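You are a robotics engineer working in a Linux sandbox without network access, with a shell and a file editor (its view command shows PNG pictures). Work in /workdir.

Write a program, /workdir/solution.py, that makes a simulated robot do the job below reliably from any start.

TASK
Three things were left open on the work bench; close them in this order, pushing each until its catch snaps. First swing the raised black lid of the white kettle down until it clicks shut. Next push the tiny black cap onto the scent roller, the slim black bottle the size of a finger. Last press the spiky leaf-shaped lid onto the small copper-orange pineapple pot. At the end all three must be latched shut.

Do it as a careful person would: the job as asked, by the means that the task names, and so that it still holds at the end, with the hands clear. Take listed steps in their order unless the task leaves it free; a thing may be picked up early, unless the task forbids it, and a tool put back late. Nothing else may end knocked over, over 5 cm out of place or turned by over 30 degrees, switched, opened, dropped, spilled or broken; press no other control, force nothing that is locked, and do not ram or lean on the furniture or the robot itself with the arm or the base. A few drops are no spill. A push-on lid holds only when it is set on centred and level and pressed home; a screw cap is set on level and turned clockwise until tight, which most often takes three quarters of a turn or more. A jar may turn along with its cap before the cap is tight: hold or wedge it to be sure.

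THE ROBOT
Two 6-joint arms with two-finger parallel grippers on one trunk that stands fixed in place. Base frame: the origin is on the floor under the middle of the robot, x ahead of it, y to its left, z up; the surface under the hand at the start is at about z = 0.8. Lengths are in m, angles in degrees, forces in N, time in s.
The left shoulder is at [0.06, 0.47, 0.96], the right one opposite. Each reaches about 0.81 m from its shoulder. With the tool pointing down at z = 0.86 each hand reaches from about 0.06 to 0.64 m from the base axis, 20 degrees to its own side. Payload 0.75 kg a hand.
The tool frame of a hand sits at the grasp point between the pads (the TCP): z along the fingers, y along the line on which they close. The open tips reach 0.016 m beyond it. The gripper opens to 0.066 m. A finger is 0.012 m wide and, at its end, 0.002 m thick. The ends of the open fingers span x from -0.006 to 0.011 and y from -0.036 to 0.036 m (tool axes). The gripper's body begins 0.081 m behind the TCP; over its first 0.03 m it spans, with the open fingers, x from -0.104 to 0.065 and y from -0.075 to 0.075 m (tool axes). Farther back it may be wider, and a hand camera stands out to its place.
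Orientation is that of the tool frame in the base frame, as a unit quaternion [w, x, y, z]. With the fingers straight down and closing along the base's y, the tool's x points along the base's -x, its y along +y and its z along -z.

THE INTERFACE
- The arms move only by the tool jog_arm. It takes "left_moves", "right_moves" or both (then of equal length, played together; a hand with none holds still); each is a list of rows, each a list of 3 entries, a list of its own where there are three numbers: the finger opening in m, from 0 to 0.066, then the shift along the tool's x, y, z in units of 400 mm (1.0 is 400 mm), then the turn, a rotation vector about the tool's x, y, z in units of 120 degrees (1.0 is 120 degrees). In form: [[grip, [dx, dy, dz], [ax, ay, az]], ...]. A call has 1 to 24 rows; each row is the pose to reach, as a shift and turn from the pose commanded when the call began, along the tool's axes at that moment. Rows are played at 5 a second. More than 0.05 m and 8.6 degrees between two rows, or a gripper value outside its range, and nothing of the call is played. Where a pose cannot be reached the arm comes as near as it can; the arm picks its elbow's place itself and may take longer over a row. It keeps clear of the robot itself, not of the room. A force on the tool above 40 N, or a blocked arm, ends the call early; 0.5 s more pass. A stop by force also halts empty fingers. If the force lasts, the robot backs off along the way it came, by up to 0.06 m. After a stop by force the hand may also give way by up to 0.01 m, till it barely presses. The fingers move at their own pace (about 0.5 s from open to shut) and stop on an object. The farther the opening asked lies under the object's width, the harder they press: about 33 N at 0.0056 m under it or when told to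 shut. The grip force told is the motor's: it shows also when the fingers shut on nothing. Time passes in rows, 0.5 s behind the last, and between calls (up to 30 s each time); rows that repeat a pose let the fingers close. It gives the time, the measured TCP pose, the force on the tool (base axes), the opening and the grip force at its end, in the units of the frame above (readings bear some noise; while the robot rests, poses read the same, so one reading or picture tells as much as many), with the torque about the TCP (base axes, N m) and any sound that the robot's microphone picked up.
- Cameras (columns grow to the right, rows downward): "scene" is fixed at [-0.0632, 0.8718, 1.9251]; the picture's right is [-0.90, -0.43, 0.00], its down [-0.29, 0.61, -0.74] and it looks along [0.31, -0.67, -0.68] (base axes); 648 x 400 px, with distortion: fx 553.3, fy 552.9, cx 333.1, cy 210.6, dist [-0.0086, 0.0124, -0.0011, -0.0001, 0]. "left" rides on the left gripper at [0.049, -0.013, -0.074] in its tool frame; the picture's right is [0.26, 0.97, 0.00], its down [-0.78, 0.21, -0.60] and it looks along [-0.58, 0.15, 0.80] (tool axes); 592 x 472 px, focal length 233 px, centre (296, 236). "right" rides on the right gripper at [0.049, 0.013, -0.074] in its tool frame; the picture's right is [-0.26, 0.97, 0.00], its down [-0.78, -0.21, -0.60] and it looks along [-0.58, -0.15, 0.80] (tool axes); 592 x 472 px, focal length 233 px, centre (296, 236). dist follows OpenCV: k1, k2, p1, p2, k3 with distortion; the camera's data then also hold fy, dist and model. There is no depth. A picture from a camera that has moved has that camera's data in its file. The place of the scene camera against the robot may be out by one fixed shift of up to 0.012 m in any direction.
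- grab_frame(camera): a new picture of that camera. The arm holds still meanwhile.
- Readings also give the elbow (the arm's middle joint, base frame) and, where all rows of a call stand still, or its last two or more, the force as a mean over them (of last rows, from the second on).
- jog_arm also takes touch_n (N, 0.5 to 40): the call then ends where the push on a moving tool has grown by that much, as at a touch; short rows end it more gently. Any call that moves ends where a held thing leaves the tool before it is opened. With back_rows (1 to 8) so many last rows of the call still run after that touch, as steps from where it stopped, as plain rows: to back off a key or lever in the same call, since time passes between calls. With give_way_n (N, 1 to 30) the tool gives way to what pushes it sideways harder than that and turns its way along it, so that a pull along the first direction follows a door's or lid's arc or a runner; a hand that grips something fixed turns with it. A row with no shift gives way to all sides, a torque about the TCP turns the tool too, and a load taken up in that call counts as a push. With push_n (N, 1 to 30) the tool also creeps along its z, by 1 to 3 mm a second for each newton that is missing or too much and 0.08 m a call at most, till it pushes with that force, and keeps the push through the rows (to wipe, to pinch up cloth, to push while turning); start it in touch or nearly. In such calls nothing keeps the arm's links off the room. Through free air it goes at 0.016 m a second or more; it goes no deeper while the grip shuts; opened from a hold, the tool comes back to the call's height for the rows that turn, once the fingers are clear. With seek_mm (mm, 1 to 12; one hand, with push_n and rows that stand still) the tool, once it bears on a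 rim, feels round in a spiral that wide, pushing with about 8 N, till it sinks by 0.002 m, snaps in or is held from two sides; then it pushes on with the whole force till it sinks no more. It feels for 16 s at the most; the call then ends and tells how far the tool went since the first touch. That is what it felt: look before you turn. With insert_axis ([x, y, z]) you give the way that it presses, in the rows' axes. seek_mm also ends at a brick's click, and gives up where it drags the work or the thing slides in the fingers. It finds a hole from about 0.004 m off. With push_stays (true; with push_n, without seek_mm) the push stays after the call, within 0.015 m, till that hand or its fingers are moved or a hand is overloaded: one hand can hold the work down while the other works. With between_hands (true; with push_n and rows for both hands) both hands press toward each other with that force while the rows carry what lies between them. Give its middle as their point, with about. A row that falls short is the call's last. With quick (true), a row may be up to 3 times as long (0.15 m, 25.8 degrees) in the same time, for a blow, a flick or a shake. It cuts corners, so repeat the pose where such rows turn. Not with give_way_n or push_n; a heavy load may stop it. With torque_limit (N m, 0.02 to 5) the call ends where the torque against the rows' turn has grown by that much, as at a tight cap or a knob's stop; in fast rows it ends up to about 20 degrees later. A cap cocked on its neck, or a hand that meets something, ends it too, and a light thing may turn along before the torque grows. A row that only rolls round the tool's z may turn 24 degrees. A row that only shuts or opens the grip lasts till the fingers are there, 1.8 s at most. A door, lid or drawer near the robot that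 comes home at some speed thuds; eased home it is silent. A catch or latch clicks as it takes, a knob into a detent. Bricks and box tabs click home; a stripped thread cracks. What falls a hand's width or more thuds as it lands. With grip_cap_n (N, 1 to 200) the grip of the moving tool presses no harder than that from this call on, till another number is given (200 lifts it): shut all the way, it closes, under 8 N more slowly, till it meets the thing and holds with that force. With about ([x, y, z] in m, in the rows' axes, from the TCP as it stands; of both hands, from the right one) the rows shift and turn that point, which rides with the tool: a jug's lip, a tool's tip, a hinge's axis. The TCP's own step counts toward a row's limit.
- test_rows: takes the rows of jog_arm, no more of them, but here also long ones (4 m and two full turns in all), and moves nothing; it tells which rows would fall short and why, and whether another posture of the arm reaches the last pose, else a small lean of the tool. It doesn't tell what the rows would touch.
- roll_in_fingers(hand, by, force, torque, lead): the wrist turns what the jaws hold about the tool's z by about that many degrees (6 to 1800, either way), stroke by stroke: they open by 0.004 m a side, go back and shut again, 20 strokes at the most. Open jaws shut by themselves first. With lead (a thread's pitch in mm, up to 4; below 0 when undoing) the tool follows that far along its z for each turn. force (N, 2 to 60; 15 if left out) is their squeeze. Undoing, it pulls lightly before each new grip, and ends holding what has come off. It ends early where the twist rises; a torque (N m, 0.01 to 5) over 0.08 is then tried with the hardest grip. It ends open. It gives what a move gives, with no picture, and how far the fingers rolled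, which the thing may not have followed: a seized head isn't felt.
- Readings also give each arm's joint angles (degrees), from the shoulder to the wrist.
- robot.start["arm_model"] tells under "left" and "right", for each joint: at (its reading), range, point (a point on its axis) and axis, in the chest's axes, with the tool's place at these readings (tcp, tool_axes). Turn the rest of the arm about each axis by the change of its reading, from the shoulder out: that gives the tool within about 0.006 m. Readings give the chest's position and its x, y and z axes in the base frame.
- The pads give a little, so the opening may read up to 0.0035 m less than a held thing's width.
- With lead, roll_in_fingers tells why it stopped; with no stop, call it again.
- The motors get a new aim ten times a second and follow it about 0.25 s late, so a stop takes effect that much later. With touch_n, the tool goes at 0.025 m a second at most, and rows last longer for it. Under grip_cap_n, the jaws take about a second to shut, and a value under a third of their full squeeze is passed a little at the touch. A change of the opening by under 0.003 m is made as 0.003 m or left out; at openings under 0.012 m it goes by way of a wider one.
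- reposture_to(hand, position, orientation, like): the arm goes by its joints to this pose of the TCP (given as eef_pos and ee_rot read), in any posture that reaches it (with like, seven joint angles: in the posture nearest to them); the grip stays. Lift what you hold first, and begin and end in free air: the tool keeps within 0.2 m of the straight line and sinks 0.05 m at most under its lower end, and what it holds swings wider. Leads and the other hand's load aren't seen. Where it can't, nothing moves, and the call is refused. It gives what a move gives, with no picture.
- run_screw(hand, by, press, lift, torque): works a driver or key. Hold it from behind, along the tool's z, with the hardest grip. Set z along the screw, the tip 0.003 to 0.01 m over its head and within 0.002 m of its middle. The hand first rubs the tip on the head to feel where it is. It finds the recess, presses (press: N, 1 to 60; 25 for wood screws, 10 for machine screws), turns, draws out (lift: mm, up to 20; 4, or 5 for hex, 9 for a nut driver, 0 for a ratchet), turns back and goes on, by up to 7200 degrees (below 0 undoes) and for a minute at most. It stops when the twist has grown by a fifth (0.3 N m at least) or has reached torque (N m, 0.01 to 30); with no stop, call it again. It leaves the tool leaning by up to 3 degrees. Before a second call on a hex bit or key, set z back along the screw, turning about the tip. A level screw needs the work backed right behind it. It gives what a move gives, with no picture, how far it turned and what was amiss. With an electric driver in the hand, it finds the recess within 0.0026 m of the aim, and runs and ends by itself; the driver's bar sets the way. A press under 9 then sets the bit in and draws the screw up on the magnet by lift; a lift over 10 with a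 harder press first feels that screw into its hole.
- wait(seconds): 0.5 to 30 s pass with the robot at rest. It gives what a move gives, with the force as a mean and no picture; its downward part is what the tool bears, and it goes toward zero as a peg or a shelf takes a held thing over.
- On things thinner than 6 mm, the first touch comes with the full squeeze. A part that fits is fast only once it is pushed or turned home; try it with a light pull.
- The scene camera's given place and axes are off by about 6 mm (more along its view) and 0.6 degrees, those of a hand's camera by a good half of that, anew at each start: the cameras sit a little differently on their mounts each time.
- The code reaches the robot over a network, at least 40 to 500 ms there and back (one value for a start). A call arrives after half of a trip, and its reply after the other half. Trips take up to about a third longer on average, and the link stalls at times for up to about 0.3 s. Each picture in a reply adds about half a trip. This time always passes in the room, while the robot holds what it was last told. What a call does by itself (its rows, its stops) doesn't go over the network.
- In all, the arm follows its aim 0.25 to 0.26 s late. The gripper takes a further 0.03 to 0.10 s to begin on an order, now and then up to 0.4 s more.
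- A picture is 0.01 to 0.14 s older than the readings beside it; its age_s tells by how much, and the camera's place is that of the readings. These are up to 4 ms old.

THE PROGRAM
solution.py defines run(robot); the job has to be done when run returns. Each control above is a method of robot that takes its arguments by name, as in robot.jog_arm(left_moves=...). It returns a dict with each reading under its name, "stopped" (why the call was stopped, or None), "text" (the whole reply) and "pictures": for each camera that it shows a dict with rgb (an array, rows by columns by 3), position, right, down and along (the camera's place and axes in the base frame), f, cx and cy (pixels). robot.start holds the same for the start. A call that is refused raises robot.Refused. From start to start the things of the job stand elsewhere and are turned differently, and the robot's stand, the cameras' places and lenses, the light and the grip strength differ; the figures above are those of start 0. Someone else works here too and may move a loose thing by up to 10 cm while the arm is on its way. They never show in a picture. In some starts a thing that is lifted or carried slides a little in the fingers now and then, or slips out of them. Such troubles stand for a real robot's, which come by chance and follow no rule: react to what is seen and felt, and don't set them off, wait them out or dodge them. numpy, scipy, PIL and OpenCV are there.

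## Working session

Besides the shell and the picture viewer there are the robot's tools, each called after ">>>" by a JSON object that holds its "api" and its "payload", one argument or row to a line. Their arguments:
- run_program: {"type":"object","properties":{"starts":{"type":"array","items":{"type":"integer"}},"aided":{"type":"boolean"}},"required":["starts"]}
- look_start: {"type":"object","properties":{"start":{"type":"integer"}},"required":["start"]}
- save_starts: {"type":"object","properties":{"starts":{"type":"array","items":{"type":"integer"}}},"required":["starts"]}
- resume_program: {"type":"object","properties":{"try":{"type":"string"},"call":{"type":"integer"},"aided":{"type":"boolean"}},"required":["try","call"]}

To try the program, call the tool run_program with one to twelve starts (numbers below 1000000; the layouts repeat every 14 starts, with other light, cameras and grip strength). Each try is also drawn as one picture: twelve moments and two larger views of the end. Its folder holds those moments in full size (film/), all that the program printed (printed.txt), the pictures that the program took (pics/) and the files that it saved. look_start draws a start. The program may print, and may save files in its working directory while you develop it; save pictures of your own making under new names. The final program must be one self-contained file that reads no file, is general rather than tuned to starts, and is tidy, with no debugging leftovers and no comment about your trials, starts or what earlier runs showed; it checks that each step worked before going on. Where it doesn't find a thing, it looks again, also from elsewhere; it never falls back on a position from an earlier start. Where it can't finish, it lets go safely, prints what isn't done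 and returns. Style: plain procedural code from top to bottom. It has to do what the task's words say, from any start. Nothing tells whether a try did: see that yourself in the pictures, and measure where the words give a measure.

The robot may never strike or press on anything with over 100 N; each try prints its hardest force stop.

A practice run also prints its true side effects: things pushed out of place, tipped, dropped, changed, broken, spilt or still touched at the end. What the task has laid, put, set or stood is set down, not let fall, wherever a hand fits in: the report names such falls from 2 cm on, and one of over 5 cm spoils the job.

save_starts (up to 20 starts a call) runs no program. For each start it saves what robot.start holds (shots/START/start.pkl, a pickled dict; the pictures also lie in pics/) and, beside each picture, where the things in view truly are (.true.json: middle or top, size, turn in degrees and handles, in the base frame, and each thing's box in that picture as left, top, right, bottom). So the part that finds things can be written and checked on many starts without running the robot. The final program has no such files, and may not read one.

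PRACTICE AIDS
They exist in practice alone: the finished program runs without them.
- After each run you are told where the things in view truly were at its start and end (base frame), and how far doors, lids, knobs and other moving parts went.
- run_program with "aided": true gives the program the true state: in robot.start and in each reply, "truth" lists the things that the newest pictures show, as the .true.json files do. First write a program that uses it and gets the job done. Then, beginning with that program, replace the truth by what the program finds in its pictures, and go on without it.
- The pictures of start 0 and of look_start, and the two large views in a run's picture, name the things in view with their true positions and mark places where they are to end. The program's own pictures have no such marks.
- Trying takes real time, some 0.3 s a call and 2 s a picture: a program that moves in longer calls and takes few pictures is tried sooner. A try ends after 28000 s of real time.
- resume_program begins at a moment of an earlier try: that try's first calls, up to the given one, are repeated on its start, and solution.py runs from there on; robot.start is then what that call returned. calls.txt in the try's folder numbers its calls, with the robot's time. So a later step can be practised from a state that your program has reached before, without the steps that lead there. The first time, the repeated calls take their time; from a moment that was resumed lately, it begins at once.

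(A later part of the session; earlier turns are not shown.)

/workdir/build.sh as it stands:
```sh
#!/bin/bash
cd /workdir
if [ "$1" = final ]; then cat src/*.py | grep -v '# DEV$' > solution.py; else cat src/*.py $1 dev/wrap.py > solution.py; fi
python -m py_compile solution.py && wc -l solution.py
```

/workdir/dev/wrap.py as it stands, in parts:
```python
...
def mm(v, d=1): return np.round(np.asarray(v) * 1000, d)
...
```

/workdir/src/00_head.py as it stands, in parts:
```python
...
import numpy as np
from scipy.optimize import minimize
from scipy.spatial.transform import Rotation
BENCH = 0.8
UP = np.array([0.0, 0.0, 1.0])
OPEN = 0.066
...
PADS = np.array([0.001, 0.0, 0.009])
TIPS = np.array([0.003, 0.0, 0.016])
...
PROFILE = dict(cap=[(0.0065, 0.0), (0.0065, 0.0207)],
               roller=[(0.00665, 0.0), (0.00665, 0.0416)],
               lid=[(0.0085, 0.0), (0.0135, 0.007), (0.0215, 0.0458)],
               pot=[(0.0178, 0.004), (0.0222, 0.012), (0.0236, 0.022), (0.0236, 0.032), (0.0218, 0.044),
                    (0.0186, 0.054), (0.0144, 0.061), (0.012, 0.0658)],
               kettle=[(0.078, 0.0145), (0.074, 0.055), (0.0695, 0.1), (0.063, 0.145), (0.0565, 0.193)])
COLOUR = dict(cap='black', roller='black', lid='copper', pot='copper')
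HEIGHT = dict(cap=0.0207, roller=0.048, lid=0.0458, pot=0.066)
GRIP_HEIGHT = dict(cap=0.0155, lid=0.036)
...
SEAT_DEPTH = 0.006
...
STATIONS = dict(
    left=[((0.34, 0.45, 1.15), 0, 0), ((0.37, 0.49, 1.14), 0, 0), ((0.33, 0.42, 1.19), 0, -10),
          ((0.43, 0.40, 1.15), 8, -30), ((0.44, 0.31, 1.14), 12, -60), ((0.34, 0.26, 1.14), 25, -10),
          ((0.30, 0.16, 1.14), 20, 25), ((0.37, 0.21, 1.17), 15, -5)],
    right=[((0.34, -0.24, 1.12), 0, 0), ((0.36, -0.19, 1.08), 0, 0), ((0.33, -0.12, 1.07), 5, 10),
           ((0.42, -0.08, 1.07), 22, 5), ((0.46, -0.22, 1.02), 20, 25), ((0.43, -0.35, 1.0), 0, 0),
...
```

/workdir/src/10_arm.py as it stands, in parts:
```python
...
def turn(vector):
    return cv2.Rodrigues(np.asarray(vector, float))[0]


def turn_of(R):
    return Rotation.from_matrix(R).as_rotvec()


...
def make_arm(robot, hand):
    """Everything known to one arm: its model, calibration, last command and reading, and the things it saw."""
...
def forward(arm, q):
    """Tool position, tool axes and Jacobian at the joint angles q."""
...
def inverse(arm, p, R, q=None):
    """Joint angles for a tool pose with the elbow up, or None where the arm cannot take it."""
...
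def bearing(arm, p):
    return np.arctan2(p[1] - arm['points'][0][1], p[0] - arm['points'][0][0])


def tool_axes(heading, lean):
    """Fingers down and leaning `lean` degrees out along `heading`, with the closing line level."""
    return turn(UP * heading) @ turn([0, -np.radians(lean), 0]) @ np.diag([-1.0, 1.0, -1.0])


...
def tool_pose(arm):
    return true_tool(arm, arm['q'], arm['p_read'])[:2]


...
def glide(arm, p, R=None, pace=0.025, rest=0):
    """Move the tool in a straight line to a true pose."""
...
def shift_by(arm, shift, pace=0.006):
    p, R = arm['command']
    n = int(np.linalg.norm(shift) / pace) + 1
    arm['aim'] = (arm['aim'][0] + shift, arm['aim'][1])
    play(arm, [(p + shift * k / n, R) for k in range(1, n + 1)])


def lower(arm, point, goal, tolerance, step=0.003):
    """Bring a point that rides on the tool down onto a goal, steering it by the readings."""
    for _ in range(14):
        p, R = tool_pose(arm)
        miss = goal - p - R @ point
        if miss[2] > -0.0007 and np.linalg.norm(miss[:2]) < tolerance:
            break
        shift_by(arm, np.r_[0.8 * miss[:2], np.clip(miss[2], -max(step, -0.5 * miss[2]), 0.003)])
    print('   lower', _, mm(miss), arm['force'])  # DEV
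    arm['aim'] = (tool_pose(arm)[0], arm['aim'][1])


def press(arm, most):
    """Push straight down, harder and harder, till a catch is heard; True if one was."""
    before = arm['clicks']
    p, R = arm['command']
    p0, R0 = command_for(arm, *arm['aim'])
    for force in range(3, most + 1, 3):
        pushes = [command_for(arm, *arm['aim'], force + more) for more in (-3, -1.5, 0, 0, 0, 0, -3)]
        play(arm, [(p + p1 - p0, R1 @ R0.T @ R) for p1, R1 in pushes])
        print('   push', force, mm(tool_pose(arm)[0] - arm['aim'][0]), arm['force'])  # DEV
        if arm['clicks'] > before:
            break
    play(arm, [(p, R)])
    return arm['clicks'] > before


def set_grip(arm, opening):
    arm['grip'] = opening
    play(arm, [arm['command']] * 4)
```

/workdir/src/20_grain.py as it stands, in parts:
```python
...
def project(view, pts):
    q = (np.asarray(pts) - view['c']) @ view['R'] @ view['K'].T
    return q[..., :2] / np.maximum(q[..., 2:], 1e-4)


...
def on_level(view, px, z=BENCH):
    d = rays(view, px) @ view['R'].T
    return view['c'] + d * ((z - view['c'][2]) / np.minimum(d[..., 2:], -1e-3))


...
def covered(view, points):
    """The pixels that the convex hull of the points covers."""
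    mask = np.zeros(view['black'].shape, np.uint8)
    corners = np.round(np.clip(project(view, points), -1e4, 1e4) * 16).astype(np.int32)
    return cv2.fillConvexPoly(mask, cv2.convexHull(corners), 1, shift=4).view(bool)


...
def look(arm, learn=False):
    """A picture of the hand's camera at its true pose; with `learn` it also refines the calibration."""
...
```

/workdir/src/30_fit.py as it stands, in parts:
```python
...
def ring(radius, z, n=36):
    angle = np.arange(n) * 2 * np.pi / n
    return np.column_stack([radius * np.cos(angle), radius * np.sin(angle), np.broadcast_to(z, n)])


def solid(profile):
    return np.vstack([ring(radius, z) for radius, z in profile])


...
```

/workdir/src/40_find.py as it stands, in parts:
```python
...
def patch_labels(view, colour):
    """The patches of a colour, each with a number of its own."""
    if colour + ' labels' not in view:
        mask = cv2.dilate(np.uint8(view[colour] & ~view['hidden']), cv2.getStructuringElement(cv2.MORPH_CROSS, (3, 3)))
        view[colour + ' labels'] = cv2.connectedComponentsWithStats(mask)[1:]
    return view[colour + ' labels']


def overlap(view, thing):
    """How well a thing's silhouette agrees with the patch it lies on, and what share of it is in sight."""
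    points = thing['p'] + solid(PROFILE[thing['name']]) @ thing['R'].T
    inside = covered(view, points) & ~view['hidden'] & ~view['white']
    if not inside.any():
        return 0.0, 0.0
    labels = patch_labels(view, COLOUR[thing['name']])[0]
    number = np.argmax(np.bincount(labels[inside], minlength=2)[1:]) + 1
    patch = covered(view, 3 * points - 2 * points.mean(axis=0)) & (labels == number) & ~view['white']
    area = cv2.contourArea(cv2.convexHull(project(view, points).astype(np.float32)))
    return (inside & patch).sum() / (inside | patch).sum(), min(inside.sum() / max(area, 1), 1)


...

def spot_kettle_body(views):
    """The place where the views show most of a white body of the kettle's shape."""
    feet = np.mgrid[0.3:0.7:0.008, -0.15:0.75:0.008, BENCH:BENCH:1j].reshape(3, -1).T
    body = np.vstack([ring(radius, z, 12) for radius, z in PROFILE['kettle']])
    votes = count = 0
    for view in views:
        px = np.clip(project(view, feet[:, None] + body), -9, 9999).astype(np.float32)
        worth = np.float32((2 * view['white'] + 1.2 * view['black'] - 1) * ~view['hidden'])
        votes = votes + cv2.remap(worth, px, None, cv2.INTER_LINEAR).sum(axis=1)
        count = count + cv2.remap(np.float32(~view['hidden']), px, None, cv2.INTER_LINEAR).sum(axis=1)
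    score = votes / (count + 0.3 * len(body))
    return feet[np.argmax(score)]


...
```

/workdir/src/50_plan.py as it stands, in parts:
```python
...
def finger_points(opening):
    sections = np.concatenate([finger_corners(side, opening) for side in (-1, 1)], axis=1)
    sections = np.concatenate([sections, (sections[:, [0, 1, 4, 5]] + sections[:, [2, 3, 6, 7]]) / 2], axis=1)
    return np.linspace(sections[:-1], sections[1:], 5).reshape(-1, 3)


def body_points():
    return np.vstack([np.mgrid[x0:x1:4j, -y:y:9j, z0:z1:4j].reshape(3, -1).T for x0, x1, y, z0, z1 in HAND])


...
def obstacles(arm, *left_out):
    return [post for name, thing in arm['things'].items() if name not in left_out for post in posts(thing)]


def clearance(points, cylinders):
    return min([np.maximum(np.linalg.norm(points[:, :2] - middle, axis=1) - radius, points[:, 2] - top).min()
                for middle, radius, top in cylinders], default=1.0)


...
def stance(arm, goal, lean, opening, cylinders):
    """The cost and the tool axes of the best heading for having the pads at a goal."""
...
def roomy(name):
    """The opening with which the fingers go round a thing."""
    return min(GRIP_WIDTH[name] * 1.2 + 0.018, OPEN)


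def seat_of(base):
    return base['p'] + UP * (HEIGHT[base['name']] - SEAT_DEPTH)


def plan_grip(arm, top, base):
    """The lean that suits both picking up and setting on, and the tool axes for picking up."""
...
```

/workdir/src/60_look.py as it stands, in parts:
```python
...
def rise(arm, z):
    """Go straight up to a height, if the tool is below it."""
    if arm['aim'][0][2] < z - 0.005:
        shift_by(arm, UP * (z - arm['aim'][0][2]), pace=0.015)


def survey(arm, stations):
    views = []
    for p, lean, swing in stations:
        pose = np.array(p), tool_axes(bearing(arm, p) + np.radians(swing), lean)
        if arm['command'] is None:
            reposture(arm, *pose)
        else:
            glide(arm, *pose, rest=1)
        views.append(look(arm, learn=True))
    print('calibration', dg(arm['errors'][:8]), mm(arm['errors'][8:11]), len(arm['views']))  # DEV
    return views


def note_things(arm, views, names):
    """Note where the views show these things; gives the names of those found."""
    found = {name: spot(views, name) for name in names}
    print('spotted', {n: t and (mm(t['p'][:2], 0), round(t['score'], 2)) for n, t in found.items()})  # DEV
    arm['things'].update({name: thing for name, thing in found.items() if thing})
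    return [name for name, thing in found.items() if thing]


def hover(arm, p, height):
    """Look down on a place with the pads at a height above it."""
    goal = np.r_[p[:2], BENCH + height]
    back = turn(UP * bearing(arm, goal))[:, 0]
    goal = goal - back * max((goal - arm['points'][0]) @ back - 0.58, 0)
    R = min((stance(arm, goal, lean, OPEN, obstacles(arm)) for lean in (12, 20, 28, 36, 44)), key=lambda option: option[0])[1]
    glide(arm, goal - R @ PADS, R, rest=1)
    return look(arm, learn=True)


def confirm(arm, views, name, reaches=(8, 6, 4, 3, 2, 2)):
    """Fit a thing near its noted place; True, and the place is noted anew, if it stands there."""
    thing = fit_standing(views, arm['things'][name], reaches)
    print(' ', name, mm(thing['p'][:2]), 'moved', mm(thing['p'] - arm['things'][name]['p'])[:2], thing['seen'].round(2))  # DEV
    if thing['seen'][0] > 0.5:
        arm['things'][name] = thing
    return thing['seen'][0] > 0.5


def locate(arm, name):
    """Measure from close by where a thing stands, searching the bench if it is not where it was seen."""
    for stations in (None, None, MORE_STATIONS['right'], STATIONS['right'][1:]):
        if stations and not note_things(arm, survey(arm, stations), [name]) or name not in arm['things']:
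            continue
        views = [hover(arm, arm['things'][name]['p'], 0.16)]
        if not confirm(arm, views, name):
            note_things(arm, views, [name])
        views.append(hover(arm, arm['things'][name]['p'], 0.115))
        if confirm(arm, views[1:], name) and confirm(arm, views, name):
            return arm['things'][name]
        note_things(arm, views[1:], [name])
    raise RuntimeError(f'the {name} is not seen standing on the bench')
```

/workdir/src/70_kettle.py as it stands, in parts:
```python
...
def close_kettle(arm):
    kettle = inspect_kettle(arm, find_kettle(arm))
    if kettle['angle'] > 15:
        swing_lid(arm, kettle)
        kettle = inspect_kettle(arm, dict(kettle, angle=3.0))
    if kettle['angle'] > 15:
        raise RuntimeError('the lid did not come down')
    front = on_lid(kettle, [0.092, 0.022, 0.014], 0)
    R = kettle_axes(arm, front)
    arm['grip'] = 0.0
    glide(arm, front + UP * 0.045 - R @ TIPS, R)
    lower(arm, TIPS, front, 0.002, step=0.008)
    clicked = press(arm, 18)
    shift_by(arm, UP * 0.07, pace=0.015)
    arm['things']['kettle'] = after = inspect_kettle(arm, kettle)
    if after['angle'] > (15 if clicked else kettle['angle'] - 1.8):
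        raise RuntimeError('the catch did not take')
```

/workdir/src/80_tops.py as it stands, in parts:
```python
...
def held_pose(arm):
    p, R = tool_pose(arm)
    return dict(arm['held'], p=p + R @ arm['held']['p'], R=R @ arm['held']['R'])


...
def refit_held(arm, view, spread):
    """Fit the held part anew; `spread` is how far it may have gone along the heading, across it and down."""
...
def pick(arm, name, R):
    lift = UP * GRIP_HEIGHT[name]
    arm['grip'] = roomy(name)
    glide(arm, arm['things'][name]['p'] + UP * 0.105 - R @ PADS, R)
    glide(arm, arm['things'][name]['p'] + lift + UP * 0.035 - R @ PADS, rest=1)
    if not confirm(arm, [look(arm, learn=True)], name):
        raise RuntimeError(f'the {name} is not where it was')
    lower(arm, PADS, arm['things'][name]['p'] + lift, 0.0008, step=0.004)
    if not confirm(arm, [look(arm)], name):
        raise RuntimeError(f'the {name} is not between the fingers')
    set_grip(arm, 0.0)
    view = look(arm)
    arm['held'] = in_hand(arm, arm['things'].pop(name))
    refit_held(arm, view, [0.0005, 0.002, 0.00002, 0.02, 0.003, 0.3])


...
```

View /workdir/v/a.png

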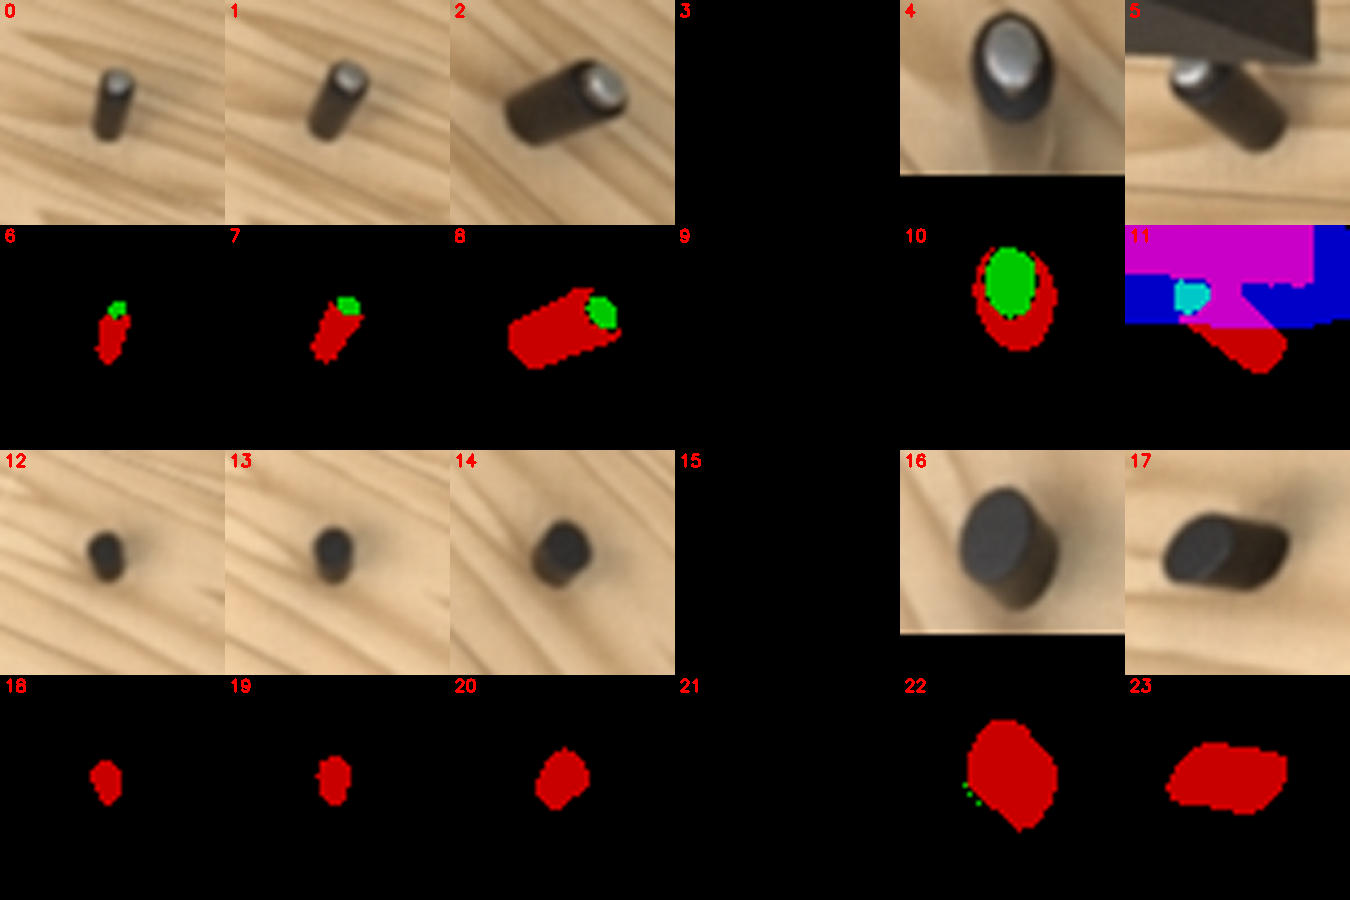

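```bash
cd /workdir; export OMP_NUM_THREADS=1; python - <<'E'
p='src/40_find.py'; s=open(p).read()
a=s.index("def overlap("); b=s.index("def spot_kettle_body(")
s=s[:a]+'''def surface(thing):
    return thing['p'] + solid(PROFILE[thing['name']]) @ thing['R'].T


def overlap(view, thing):
    """How well a thing's silhouette agrees with the patch it lies on, and what share of it is in sight."""
    points = surface(thing)
    inside = covered(view, points) & ~view['hidden'] & ~view['white']
    if not inside.any():
        return 0.0, 0.0
    labels = patch_labels(view, COLOUR[thing['name']])[0]
    number = np.argmax(np.bincount(labels[inside], minlength=2)[1:]) + 1
    patch = covered(view, 3 * points - 2 * points.mean(axis=0)) & (labels == number) & ~view['white']
    share = np.count_nonzero(inside & patch) / np.count_nonzero(inside | patch)
    if thing['name'] == 'roller':
        ball = covered(view, thing['p'] + ring(0.003, HEIGHT['roller']) @ thing['R'].T)
        share *= 0.8 + 0.35 * np.count_nonzero(ball & view['white']) / max(np.count_nonzero(ball), 1)
    area = cv2.contourArea(cv2.convexHull(project(view, points).astype(np.float32)))
    return share, min(np.count_nonzero(inside) / max(area, 1), 1)


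def agreement(views, thing):
    share, in_sight = np.transpose([overlap(view, thing) for view in views])
    return share @ in_sight ** 2 / (np.sum(in_sight ** 2) + 0.1)


def patches(view, colour):
    """Middles of the patches of a colour that lie on bare wood."""
    labels, stats, middles = patch_labels(view, colour)
    found = []
    for (x, y, w, h, area), middle in zip(stats[1:], middles[1:]):
        around = np.s_[max(y - 14, 0):y + h + 14, max(x - 14, 0):x + w + 14]
        if area > 45 and view['wood'][around].sum() > 0.25 * (labels[around] == 0).sum():
            found.append(middle)
    return found


def placed_at(view, middle, name, R):
    """A thing with these axes resting on the bench, so that its silhouette has its middle at that pixel."""
    thing = dict(name=name, p=np.zeros(3), R=R)
    points = surface(thing)
    level = BENCH + points[:, 2].mean() - points[:, 2].min() + (PROFILE[name][0][1] if R[2, 2] > 0.9 else 0)
    thing['p'] = on_level(view, middle, level) - points.mean(axis=0)
    for _ in range(2):
        sums = cv2.moments(np.uint8(covered(view, surface(thing)) & ~view['hidden'] & ~view['white']), True)
        if sums['m00']:
            drawn = np.array([sums['m10'], sums['m01']]) / sums['m00']
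            thing['p'] = thing['p'] + on_level(view, middle, level) - on_level(view, drawn, level)
    return thing


def spot(views, name):
    """Where the views show a small thing standing on the bench, or None."""
    best = None
    alike = [other for other in COLOUR if COLOUR[other] == COLOUR[name]]
    for view in views:
        for middle in patches(view, COLOUR[name]):
            guesses = [placed_at(view, middle, other, np.eye(3)) for other in alike]
            if overlap(view, guesses[alike.index(name)])[0] < 0.55:
                continue
            guess = max((dict(guess, score=agreement(views, guess)) for guess in guesses), key=lambda g: g['score'])
            if guess['name'] == name and guess['score'] > (best['score'] if best else 0.58):
                best = guess
    return best


'''+s[b:]
open(p,'w').write(s)

p='src/60_look.py'; s=open(p).read()
a=s.index("def hover("); b=s.index("def confirm(")
s=s[:a]+'''def hover(arm, p, height):
    """Look down on a place with the pads at a height above it, or from farther back where there is no room."""
    goal = np.r_[p[:2], BENCH + height]
    outward = turn(UP * bearing(arm, goal))[:, 0]
    goal = goal - outward * max((goal - arm['points'][0]) @ outward - 0.58, 0)
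    for back in (0, 0.03, 0.06, 0.1, 0.15):
        spot = goal + (UP - outward) * back
        cost, R = min((stance(arm, spot, lean, OPEN, obstacles(arm)) for lean in (12, 20, 28, 36, 44)), key=lambda o: o[0])
        if cost < 12:
            travel(arm, spot - R @ PADS, R)
            return look(arm, learn=True)
    raise RuntimeError('there is no room to look')


'''+s[b:]
s=s.replace('''def survey(arm, stations):''','''def travel(arm, p, R):
    """Go to a pose, by a way farther up and back if the straight one comes too near to a known thing."""
    p0, R0 = arm['aim']
    hand = np.vstack([finger_points(OPEN), body_points()])
    cylinders = obstacles(arm)
    shares = np.linspace(0, 1, 16)
    sweep = [p0 + (p - p0) * share + hand @ (turn(turn_of(R @ R0.T) * share) @ R0).T for share in shares]
    needed = min(0.012, clearance(sweep[0], cylinders) - 0.002, clearance(sweep[-1], cylinders) - 0.002)
    away = UP - turn(UP * bearing(arm, (p0 + p) / 2))[:, 0]
    detour = next((d for d in (0, 0.03, 0.06, 0.1) if clearance(np.vstack(sweep) + away * d, cylinders) > needed), 0.14)
    if detour:
        print('detour', detour)  # DEV
        glide(arm, p0 + away * detour)
        glide(arm, p + away * detour, R)
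    glide(arm, p, R, rest=1)


def survey(arm, stations):''').replace("            glide(arm, *pose, rest=1)","            travel(arm, *pose)")
s=s.replace("""        views = [hover(arm, arm['things'][name]['p'], 0.16)]
        if not confirm(arm, views, name):
            note_things(arm, views, [name])
        views.append(hover(arm, arm['things'][name]['p'], 0.115))
        if confirm(arm, views[1:], name) and confirm(arm, views, name):
            return arm['things'][name]
        note_things(arm, views[1:], [name])
""","""        for height in (0.16, 0.115):
            views = [hover(arm, arm['things'][name]['p'], height)]
            found = note_things(arm, views, [name])
        if found and confirm(arm, views, name):
            return arm['things'][name]
""").replace("spot = goal","place = goal").replace("stance(arm, spot,","stance(arm, place,").replace("travel(arm, spot -","travel(arm, place -")
open(p,'w').write(s)
E
cat > dev/e9.py <<'E'
def run(robot):
    arm = make_arm(robot, 'right'); T = robot.truth
    note_things(arm, survey(arm, STATIONS['right'][:2] + STATIONS['right'][4:]), COLOUR)
    for top, base, tn, bn in (('cap', 'roller', 'roller cap', 'scent roller'), ('lid', 'pot', 'pineapple lid', 'pineapple pot')):
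        locate(arm, base); lean, R = plan_grip(arm, locate(arm, top), arm['things'][base]); pick(arm, top, R)
        sliding = [0.0002, 0.00005, 0.002, 0.002, 0.01, 0.01]
        rise(arm, arm['aim'][0][2] + 0.1); refit_held(arm, look(arm), sliding)
        seat = seat_of(arm['things'][base]); R = stance(arm, seat + UP * GRIP_HEIGHT[top], lean, roomy(top), obstacles(arm, base))[1]
        R = turn(np.cross(R @ arm['held']['R'][:, 2], UP)) @ R; b = turn(UP * bearing(arm, seat))
        glide(arm, np.r_[seat[:2], BENCH + 0.098] - R @ arm['held']['p'], R)
        for off in ((1.5, 0), (-1.5, 0), (0, 2), (2.5, 0), (-2.5, 0), (0, -3), (3.5, 0), (0, 4.5)):
            glide(arm, seat + UP * 0.026 - R @ arm['held']['p'], R, rest=1)
            v = look(arm); refit_held(arm, v, sliding); confirm(arm, [v], base); seat = seat_of(arm['things'][base])
            lower(arm, arm['held']['p'], seat + UP * (SEAT_DEPTH + 0.002) + b @ np.r_[off, 0] / 1000, 0.001)
            s = f'XX {top} {off} start {mm((held_pose(arm)["p"] - seat) @ b)}'
            for k in range(3):
                shift_by(arm, -UP * 0.0025); s += f' {mm((held_pose(arm)["p"] - seat) @ b)} tilt {T[bn]["tilt"]} f {arm["force"][2]}'
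            print(s)
            glide(arm, seat + UP * 0.05 - R @ arm['held']['p'], R)
        set_grip(arm, OPEN); arm['held'] = None; rise(arm, 0.95)
E
./build.sh dev/e9.py
```

```text
1114 solution.py
```

>>> {"api": "run_program", "payload": {
  "starts": [3],
  "aided": true
}}

```text
start 3: the program ran to its end; ended at 250 s after 240 calls; force stops 0; side effects: oil roller/cap tipped; picture: runs/013_start3/film.png
truly, at the start (base frame, m): kettle lid middle [0.397, 0.129, 1.056], turned to 81.9 degrees (shut 0.0, open 82.0); scent roller middle [0.457, -0.239, 0.824], turned 79.0 degrees; pineapple pot middle [0.565, -0.34, 0.833], turned 0.0 degrees; roller cap middle [0.4, -0.17, 0.81], turned 0.0 degrees; kettle switch middle [0.395, 0.227, 0.822], turned to -0.0 degrees (shut 0.0, open 14.0)
truly, at the end (base frame, m): kettle lid middle [0.397, 0.129, 1.056], turned to 81.9 degrees (shut 0.0, open 82.0); scent roller middle [0.456, -0.239, 0.824], turned 79.0 degrees; pineapple pot middle [0.591, -0.404, 0.833], turned 1.0 degrees; pineapple lid middle [0.504, -0.35, 0.817], turned -26.0 degrees; add key middle [0.531, -0.505, 0.859], slid to -0.0 (shut 0.0, open 0.002); sponge middle [0.625, -0.525, 0.816]; roller cap middle [0.381, -0.257, 0.807], turned -81.0 degrees; hold timer middle [0.525, -0.545, 0.829], turned -90.0 degrees; mat spray trigger middle [0.71, -0.519, 0.98], turned to -0.0 degrees (shut 0.0, open 20.0); clear key middle [0.531, -0.585, 0.859], slid to -0.0 (shut 0.0, open 0.002); mat spray middle [0.74, -0.515, 0.912], turned 8.0 degrees; middle bench drawer middle [0.45, -0.15, 0.668], slid to 0.0 (shut 0.0, open 0.36); foam roller middle [0.88, -0.56, 0.965], turned 0.0 degrees; stretch strap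 middle [0.681, -0.699, 0.819], its own corners [[0.518, -0.665, 0.802], [0.711, -0.72, 0.801], [0.711, -0.72, 0.841], [0.518, -0.625, 0.802]], 21% lying open; yoga block middle [0.85, -0.05, 0.838], turned 0.0 degrees; kettle switch middle [0.395, 0.227, 0.822], turned to -0.0 degrees (shut 0.0, open 14.0)
truly, parts that move: kettle lid turns from 0 (shut) to 82 (open) degrees: 81.9 at the start, 81.9 to 81.9 on the way, 81.9 at the end; kettle switch turns from 0 (shut) to 14 (open) degrees: -0 at the start, -0 to -0 on the way, -0 at the end; add key slides from 0 (shut) to 2 (open) mm: -0 at the start, -0 to -0 on the way, -0 at the end; start key slides from 0 (shut) to 2 (open) mm: -0 at the start, -0 to -0 on the way, -0 at the end; middle bench drawer slides from 0 (shut) to 360 (open) mm: 0 at the start, 0 to 0 on the way, 0 at the end; mat spray trigger turns from 0 (shut) to 20 (open) degrees: -0 at the start, -0 to -0 on the way, -0 at the end; clear key slides from 0 (shut) to 2 (open) mm: -0 at the start, -0 to -0 on the way, -0 at the end
      T 240 pineapple lid [0.504, -0.35, 0.817] 78
```

```bash
cd /workdir/runs; grep -E "^XX|^  (roller|pot)|!!|held" 013_start3/dev.txt | cut -c1-200
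```

```text
  roller [ 452.6 -241. ] moved [-0.2  0.2] [0.75]
   held [ 5.9  0.4 23.7] change [-0.  2. -0.] tilt [-0.   0.1] [0.73] w 0.0125 z -0.0
   held [ 5.8  0.4 23.9] change [ 0.2  0.  -0.1] tilt [2.1 0.1] [0.69] w 0.0125 z 80.8
   held [ 5.9  0.4 24.6] change [ 0.2  0.  -0.7] tilt [-0.9  0.1] [0.7] w 0.0125 z 73.2
  roller [ 452.4 -241.3] moved [-0.2 -0.2] [0.8]
XX cap (1.5, 0) start [1.6 0.1 7.2] [2.  0.3 6.2] tilt 0 f 6.9 [2.6 0.2 6.1] tilt 1 f 11.3 [3.9 0.  6.1] tilt 2 f 12.4
   held [ 5.8  0.4 24.8] change [ 0.1  0.  -0.1] tilt [-1.3  0.1] [0.7] w 0.0125 z 74.7
  roller [ 452.5 -241. ] moved [0.1 0.3] [0.8]
XX cap (-1.5, 0) start [-1.7  0.1  7.8] [-1.8 -0.   5.4] tilt 0 f 7.1 [-0.5  0.1  5.1] tilt 1 f 8.1 [-1.5  0.4  0.8] tilt 0 f 8.1
   held [ 5.7  0.4 24.9] change [ 0.1  0.  -0.1] tilt [-1.5  0.1] [0.7] w 0.0125 z 74.9
  roller [ 450.3 -242. ] moved [-2.2 -1.1] [0.79]
XX cap (0, 2) start [-0.4  2.4  7.5] [-0.2  2.4  5.6] tilt 0 f 7.1 [1.  2.4 5.8] tilt 2 f 9.5 [3.  2.3 5.8] tilt 3 f 11.9
   held [ 5.8  0.4 25.1] change [ 0.   0.  -0.2] tilt [-1.6  0.1] [0.7] w 0.0125 z 74.4
  roller [ 450.5 -242. ] moved [0.2 0. ] [0.8]
XX cap (2.5, 0) start [ 2.4 -0.1  8.3] [ 2.7 -0.2  5.8] tilt 0 f 7.0 [ 3.7 -0.1  5.5] tilt 1 f 9.1 [4.8 0.  5.6] tilt 2 f 10.8
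   held [ 5.7  0.4 25. ] change [0.  0.  0.2] tilt [-1.6  0.1] [0.71] w 0.0125 z 75.7
  roller [ 450.8 -241.8] moved [0.4 0.2] [0.79]
XX cap (-2.5, 0) start [-2.   0.2  8.4] [-1.3  0.1  6.7] tilt 1 f 8.7 [-0.   0.2  6.7] tilt 3 f 9.9 [1.2 0.1 6.4] tilt 4 f 11.2
   held [ 6.1  0.4 26.1] change [-0.   0.  -1.2] tilt [-1.5  0.1] [0.7] w 0.0125 z 74.9
  roller [ 450.6 -242. ] moved [-0.2 -0.2] [0.8]
XX cap (0, -3) start [-0.4 -3.1  7.2] [-0.2 -3.1  5.4] tilt 0 f 8.2 [ 1.9 -3.1  5.7] tilt 2 f 11.1 [ 3.2 -3.   5.6] tilt 3 f 13.2
   held [ 6.2  0.4 26.3] change [-0.1  0.  -0.3] tilt [-1.5  0.1] [0.68] w 0.0125 z 73.4
  roller [ 451.1 -241.6] moved [0.5 0.4] [0.8]
XX cap (3.5, 0) start [ 4.  -0.1  8.3] [4.3 0.2 6. ] tilt 0 f 6.7 [ 4.9 -0.1  5.3] tilt 1 f 10.4 [ 5.9 -0.1  5.4] tilt 2 f 11.3
   held [ 6.3  0.4 26.2] change [-0.1 -0.   0.1] tilt [-1.4  0.1] [0.71] w 0.0125 z 74.2
  roller [ 451.4 -241.4] moved [0.3 0.2] [0.81]
XX cap (0, 4.5) start [0.4 4.8 8.3] [0.1 5.1 5.7] tilt 0 f 7.0 [0.9 5.6 5.3] tilt 1 f 9.0 [2.5 5.7 5.7] tilt 2 f 12.3
  !! 113 120.2 {'heard': 'thud'}
  pot [ 560.2 -343.1] moved [0.1 0.1] [1.   0.94]
   held [15.2  0.2 43.1] change [ 0.2 -0.   0. ] tilt [-0.  -0.8] [0.8  0.26] w 0.0387 z 0.0
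   held [14.5  0.2 43.1] change [0.7 0.  0.2] tilt [ 1.3 -0.8] [0.78 0.33] w 0.0387 z 83.0
   held [14.4  0.2 43.3] change [ 0.2  0.  -0.2] tilt [-0.9 -0.8] [0.8  0.39] w 0.0387 z 92.9
  pot [ 557.8 -337.7] moved [-2.4  5.4] [0.   0.04]
XX lid (1.5, 0) start [0.9 0.3 6.6] [1.8 0.4 5.6] tilt 0 f 6.8 [2.  0.3 2.6] tilt 0 f 5.4 [ 2.3  0.4 -0.1] tilt 0 f 6.4
   held [14.3  0.2 43.4] change [ 0.1  0.  -0.1] tilt [ 0.  -0.8] [0.8  0.33] w 0.0387 z 85.6
  pot [ 551.6 -338.3] moved [-8.6  4.8] [0.   0.04]
XX lid (-1.5, 0) start [-2.   0.3  7.3] [-2.   0.2  5.2] tilt 0 f 6.1 [-1.4  0.3  2.2] tilt 0 f 6.8 [-1.4  0.5  0.3] tilt 0 f 6.3
   held [14.4  0.3 43.6] change [-0.   0.  -0.2] tilt [-0.1 -0.8] [0.8  0.35] w 0.0387 z 85.7
  pot [ 551.  -338.3] moved [-9.2  4.8] [0.   0.04]
XX lid (0, 2) start [0.1 2.3 8. ] [0.3 2.5 5.8] tilt 0 f 7.0 [-0.4  2.3  3.1] tilt 0 f 5.8 [-0.1  2.7  1. ] tilt 0 f 6.3
   held [14.4  0.3 43.5] change [0.  0.  0.1] tilt [-0.2 -0.9] [0.8  0.38] w 0.0387 z 88.4
  pot [ 552.9 -336.3] moved [-7.3  6.7] [0.   0.05]
XX lid (2.5, 0) start [ 1.6 -0.3  6.6] [ 2.2 -0.3  5.3] tilt 0 f 5.5 [ 1.9 -0.3  3.1] tilt 0 f 6.9 [ 1.5 -0.4  0.4] tilt 0 f 6.8
   held [14.2  0.3 43.4] change [0.2 0.  0.1] tilt [-0.2 -0.9] [0.8  0.36] w 0.0387 z 87.7
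  pot [ 557.1 -345.1] moved [-3. -2.] [0.   0.01]
XX lid (-2.5, 0) start [-2.7 -0.   7.7] [-2.8 -0.1  5.9] tilt 0 f 6.1 [-3.3 -0.1  3.3] tilt 0 f 6.2 [-2.5  0.   1. ] tilt 0 f 6.1
   held [14.1  0.3 43.4] change [0.1 0.  0.1] tilt [-0.1 -0.9] [0.8  0.35] w 0.0387 z 87.4
  pot [ 551.6 -338.6] moved [-8.6  4.5] [0.   0.04]
XX lid (0, -3) start [-0.1 -3.1  7.8] [ 0.2 -3.1  7.7] tilt 0 f 0.2 [ 1.5 -3.1  7.6] tilt 0 f 4.6 [ 2.3 -2.9  6. ] tilt 0 f 5.0
   held [14.1  0.3 43.4] change [-0.  0.  0.] tilt [ 0.2 -0.9] [0.8  0.37] w 0.0387 z 83.5
  pot [ 565.  -342.9] moved [4.8 0.1] [0.   0.02]
XX lid (3.5, 0) start [3.9 0.8 6.9] [3.7 1.1 5.8] tilt 0 f 6.1 [4.8 1.  4.7] tilt 0 f 6.2 [4.4 1.  2.1] tilt 0 f 5.6
   held [14.2  0.3 43.5] change [-0.1  0.  -0.2] tilt [-0.  -0.9] [0.8  0.34] w 0.0387 z 86.7
  pot [ 550.9 -337.7] moved [-9.3  5.3] [0.   0.04]
XX lid (0, 4.5) start [-0.1  5.   7.1] [0.2 5.  5.7] tilt 0 f 6.5 [0.7 5.2 3.1] tilt 0 f 6.1 [-0.3  5.1  0.1] tilt 0 f 6.3
```

```bash
cd /workdir; export OMP_NUM_THREADS=1; python - <<'E'
p='src/10_arm.py'; s=open(p).read()
a=s.index("def lower("); b=s.index("def press(")
s=s[:a]+'''def joint_ways(arm, q):
    """The directions in which waist, shoulder and elbow shift the tool while the wrist keeps its axes."""
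    p, R, J = forward(arm, q)
    wrist = -R[:, 2] * np.linalg.norm(arm['tcp'] - arm['points'][4])
    ways = J[:3, :3] + np.cross(J[3:, :3].T, wrist).T
    return ways / np.linalg.norm(ways, axis=0)


def slant(ways):
    """The way back up, for each metre of height, from a descent in which no joint reverses."""
    way = ways @ [0.35, 1, 1]
    return way / way[2]


def line_up(arm, point, goal, R, height):
    """Bring a point that rides on the tool to a height on the slant above a goal."""
    p = goal - R @ point
    q = inverse(arm, p, R)
    if q is None:
        raise RuntimeError('a pose is out of reach')
    way = slant(joint_ways(arm, q))
    glide(arm, p + way * (height + 0.025), R)
    glide(arm, p + way * (height - 0.005), R, pace=0.012)


def lower(arm, point, goal):
    """Bring the point down the slant onto the goal, steering by the readings, so that friction stays taken up."""
    for _ in range(10):
        p, R = tool_pose(arm)
        miss = goal - p - R @ point
        if miss[2] > -0.0006:
            break
        ways = joint_ways(arm, arm['q'])
        left = -0.5 * miss[2] if miss[2] < -0.0025 else 0.0
        shift_by(arm, ways @ nnls(ways, miss + slant(ways) * left)[0])
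    print('   lower', _, mm(-miss @ turn(UP * bearing(arm, goal))), arm['force'])  # DEV
    arm['aim'] = (tool_pose(arm)[0], arm['aim'][1])


'''+s[b:]
open(p,'w').write(s)
p='src/00_head.py'; s=open(p).read(); s=s.replace("import minimize","import minimize, nnls"); open(p,'w').write(s)
p='src/70_kettle.py'; s=open(p).read()
s=s.replace("""    glide(arm, front + UP * 0.045 - R @ TIPS, R)
    lower(arm, TIPS, front, 0.002, step=0.008)
""","""    line_up(arm, TIPS, front, R, 0.02)
    lower(arm, TIPS, front)
"""); open(p,'w').write(s)
p='src/80_tops.py'; s=open(p).read()
s=s.replace("    glide(arm, arm['things'][name]['p'] + lift + UP * 0.035 - R @ PADS, rest=1)\n","    line_up(arm, PADS, arm['things'][name]['p'] + lift, R, 0.03)\n").replace(", 0.0008, step=0.004)",")"); open(p,'w').write(s)
E
cat > dev/e9.py <<'E'
def run(robot):
    arm = make_arm(robot, 'right'); T = robot.truth; rng = np.random.default_rng(int(robot.start['right_eef_pos'][0] * 1e4))
    note_things(arm, survey(arm, STATIONS['right'][:2] + STATIONS['right'][4:]), COLOUR)
    for top, base, tn, bn in (('cap', 'roller', 'roller cap', 'scent roller'), ('lid', 'pot', 'pineapple lid', 'pineapple pot')):
        locate(arm, base); lean, R = plan_grip(arm, locate(arm, top), arm['things'][base]); pick(arm, top, R)
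        sliding = [0.0002, 0.00005, 0.002, 0.002, 0.01, 0.01]
        rise(arm, arm['aim'][0][2] + 0.1); refit_held(arm, look(arm), sliding)
        for off in ((0, 0), (0.7, 0), (-0.7, 0), (0, 0.7), (0, -0.7), (1.2, 0), (-1.2, 0), (0, 1.2), (0, -1.2), (-1.7, 0)):
            off = np.array(off) * (1 if top == 'cap' else 1.4)
            for again in range(3):
                seat = seat_of(arm['things'][base]); R = tool_axes(bearing(arm, seat), lean)
                R = turn(np.cross(R @ arm['held']['R'][:, 2], UP)) @ R; b = turn(UP * bearing(arm, seat))
                line_up(arm, arm['held']['p'], seat + UP * SEAT_DEPTH, R, 0.02)
                v = look(arm); refit_held(arm, v, sliding)
                if confirm(arm, [v], base): break
                rise(arm, 0.99); note_things(arm, [look(arm)], [base])
            seat = seat_of(arm['things'][base])
            lower(arm, arm['held']['p'], seat + UP * (SEAT_DEPTH + 0.0005) + b @ np.r_[off, 0] / 1000)
            s = f'XX {top} {off} start {mm((held_pose(arm)["p"] - seat) @ b)}'
            for k in range(2):
                shift_by(arm, -UP * 0.002); s += f' {mm((held_pose(arm)["p"] - seat) @ b)} tilt {T[bn]["tilt"]} f {arm["force"][2]}'
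            print(s)
            shift_by(arm, UP * 0.035 + b[:, 0] * 0.002, 0.012)
        glide(arm, arm['aim'][0] + UP * 0.02); glide(arm, arm['aim'][0] - b[:, 0] * 0.07 - b[:, 1] * 0.03); glide(arm, arm['aim'][0] - UP * 0.05); set_grip(arm, OPEN); arm['held'] = None; p = arm['aim'][0]; rise(arm, 0.95)
        for h in (0.16, 0.1): hover(arm, np.array(T[tn]['centre']), h)
E
./build.sh dev/e9.py
```

```text
1146 solution.py
```

>>> {"api": "run_program", "payload": {
  "starts": [5,6],
  "aided": true
}}

```text
start 5: the program ran to its end; ended at 264 s after 295 calls; force stops 0; side effects: none; picture: runs/014_start5/film.png
truly, at the start (base frame, m): kettle lid middle [0.397, 0.129, 1.056], turned to 81.9 degrees (shut 0.0, open 82.0); scent roller middle [0.346, -0.065, 0.824], turned -116.0 degrees; pineapple pot middle [0.544, -0.363, 0.833], turned 29.0 degrees; roller cap middle [0.4, -0.17, 0.81], turned 0.0 degrees; pineapple lid middle [0.47, -0.39, 0.823], turned 0.0 degrees; kettle switch middle [0.395, 0.227, 0.822], turned to -0.0 degrees (shut 0.0, open 14.0)
truly, at the end (base frame, m): kettle lid middle [0.397, 0.129, 1.056], turned to 81.9 degrees (shut 0.0, open 82.0); scent roller middle [0.345, -0.068, 0.824], turned -116.0 degrees; pineapple pot middle [0.533, -0.363, 0.833], turned 23.0 degrees; pineapple lid middle [0.445, -0.38, 0.817], turned 65.0 degrees; add key middle [0.531, -0.505, 0.859], slid to -0.0 (shut 0.0, open 0.002); start key middle [0.531, -0.545, 0.859], slid to -0.0 (shut 0.0, open 0.002); hold timer middle [0.525, -0.545, 0.829], turned -90.0 degrees; clear key middle [0.531, -0.585, 0.859], slid to -0.0 (shut 0.0, open 0.002); sponge middle [0.625, -0.525, 0.816]; strap ring middle [0.497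, -0.645, 0.802], turned 0.0 degrees; roller cap middle [0.338, -0.132, 0.81], turned 11.0 degrees; mat spray trigger middle [0.71, -0.519, 0.98], turned to -0.0 degrees (shut 0.0, open 20.0); mat spray middle [0.74, -0.515, 0.912], turned 8.0 degrees; middle bench drawer middle [0.45, -0.15, 0.668], slid to 0.0 (shut 0.0, open 0.36); stretch strap middle [0.681, -0.699, 0.819], its own corners [[0.518, -0.665, 0.802], [0.711, -0.72, 0.801], [0.711, -0.72, 0.841], [0.518, -0.625, 0.802]], 21% lying open; kettle switch middle [0.395, 0.227, 0.822], turned to -0.0 degrees (shut 0.0, open 14.0)
truly, parts that move: kettle lid turns from 0 (shut) to 82 (open) degrees: 81.9 at the start, 81.9 to 81.9 on the way, 81.9 at the end; kettle switch turns from 0 (shut) to 14 (open) degrees: -0 at the start, -0 to -0 on the way, -0 at the end; add key slides from 0 (shut) to 2 (open) mm: -0 at the start, -0 to -0 on the way, -0 at the end; middle bench drawer slides from 0 (shut) to 360 (open) mm: 0 at the start, 0 to 0 on the way, 0 at the end; start key slides from 0 (shut) to 2 (open) mm: -0 at the start, -0 to -0 on the way, -0 at the end; mat spray trigger turns from 0 (shut) to 20 (open) degrees: -0 at the start, -0 to -0 on the way, -0 at the end; clear key slides from 0 (shut) to 2 (open) mm: -0 at the start, -0 to -0 on the way, -0 at the end
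      T 294 pineapple lid [0.445, -0.38, 0.817] 78

start 6: the program ran to its end; ended at 336 s after 299 calls; force stops 0; side effects: oil roller/cap tipped; picture: runs/014_start6/film.png
truly, at the start (base frame, m): kettle lid middle [0.397, 0.129, 1.056], turned to 81.9 degrees (shut 0.0, open 82.0); scent roller middle [0.404, -0.094, 0.824], turned -80.0 degrees; pineapple pot middle [0.54, -0.266, 0.833], turned -36.0 degrees; roller cap middle [0.4, -0.17, 0.81], turned 0.0 degrees; kettle switch middle [0.395, 0.227, 0.822], turned to -0.0 degrees (shut 0.0, open 14.0)
truly, at the end (base frame, m): kettle lid middle [0.397, 0.129, 1.056], turned to 81.9 degrees (shut 0.0, open 82.0); scent roller middle [0.391, -0.105, 0.824], turned -47.0 degrees; pineapple pot middle [0.536, -0.267, 0.833], turned -36.0 degrees; pineapple lid middle [0.495, -0.3, 0.817], turned -33.0 degrees; roller cap middle [0.374, -0.156, 0.807], turned -10.0 degrees; add key middle [0.531, -0.505, 0.859], slid to -0.0 (shut 0.0, open 0.002); start key middle [0.531, -0.545, 0.859], slid to -0.0 (shut 0.0, open 0.002); hold timer middle [0.525, -0.545, 0.829], turned -90.0 degrees; sponge middle [0.625, -0.525, 0.816]; clear key middle [0.531, -0.585, 0.859], slid to -0.0 (shut 0.0, open 0.002); mat spray middle [0.74, -0.515, 0.912], turned 8.0 degrees; kettle switch middle [0.395, 0.227, 0.822], turned to -0.0 degrees (shut 0.0, open 14.0); kettle middle [0.419, 0.13, 0.898], turned -180.0 degrees; yoga block middle [0.85, -0.05, 0.838], turned 0.0 degrees
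truly, parts that move: kettle lid turns from 0 (shut) to 82 (open) degrees: 81.9 at the start, 81.9 to 81.9 on the way, 81.9 at the end; kettle switch turns from 0 (shut) to 14 (open) degrees: -0 at the start, -0 to -0 on the way, -0 at the end; add key slides from 0 (shut) to 2 (open) mm: -0 at the start, -0 to -0 on the way, -0 at the end; start key slides from 0 (shut) to 2 (open) mm: -0 at the start, -0 to -0 on the way, -0 at the end; clear key slides from 0 (shut) to 2 (open) mm: -0 at the start, -0 to -0 on the way, -0 at the end; mat spray trigger turns from 0 (shut) to 20 (open) degrees: -0 at the start, -0 to -0 on the way, -0 at the end
      T 294 pineapple lid [0.495, -0.3, 0.817] 78
```

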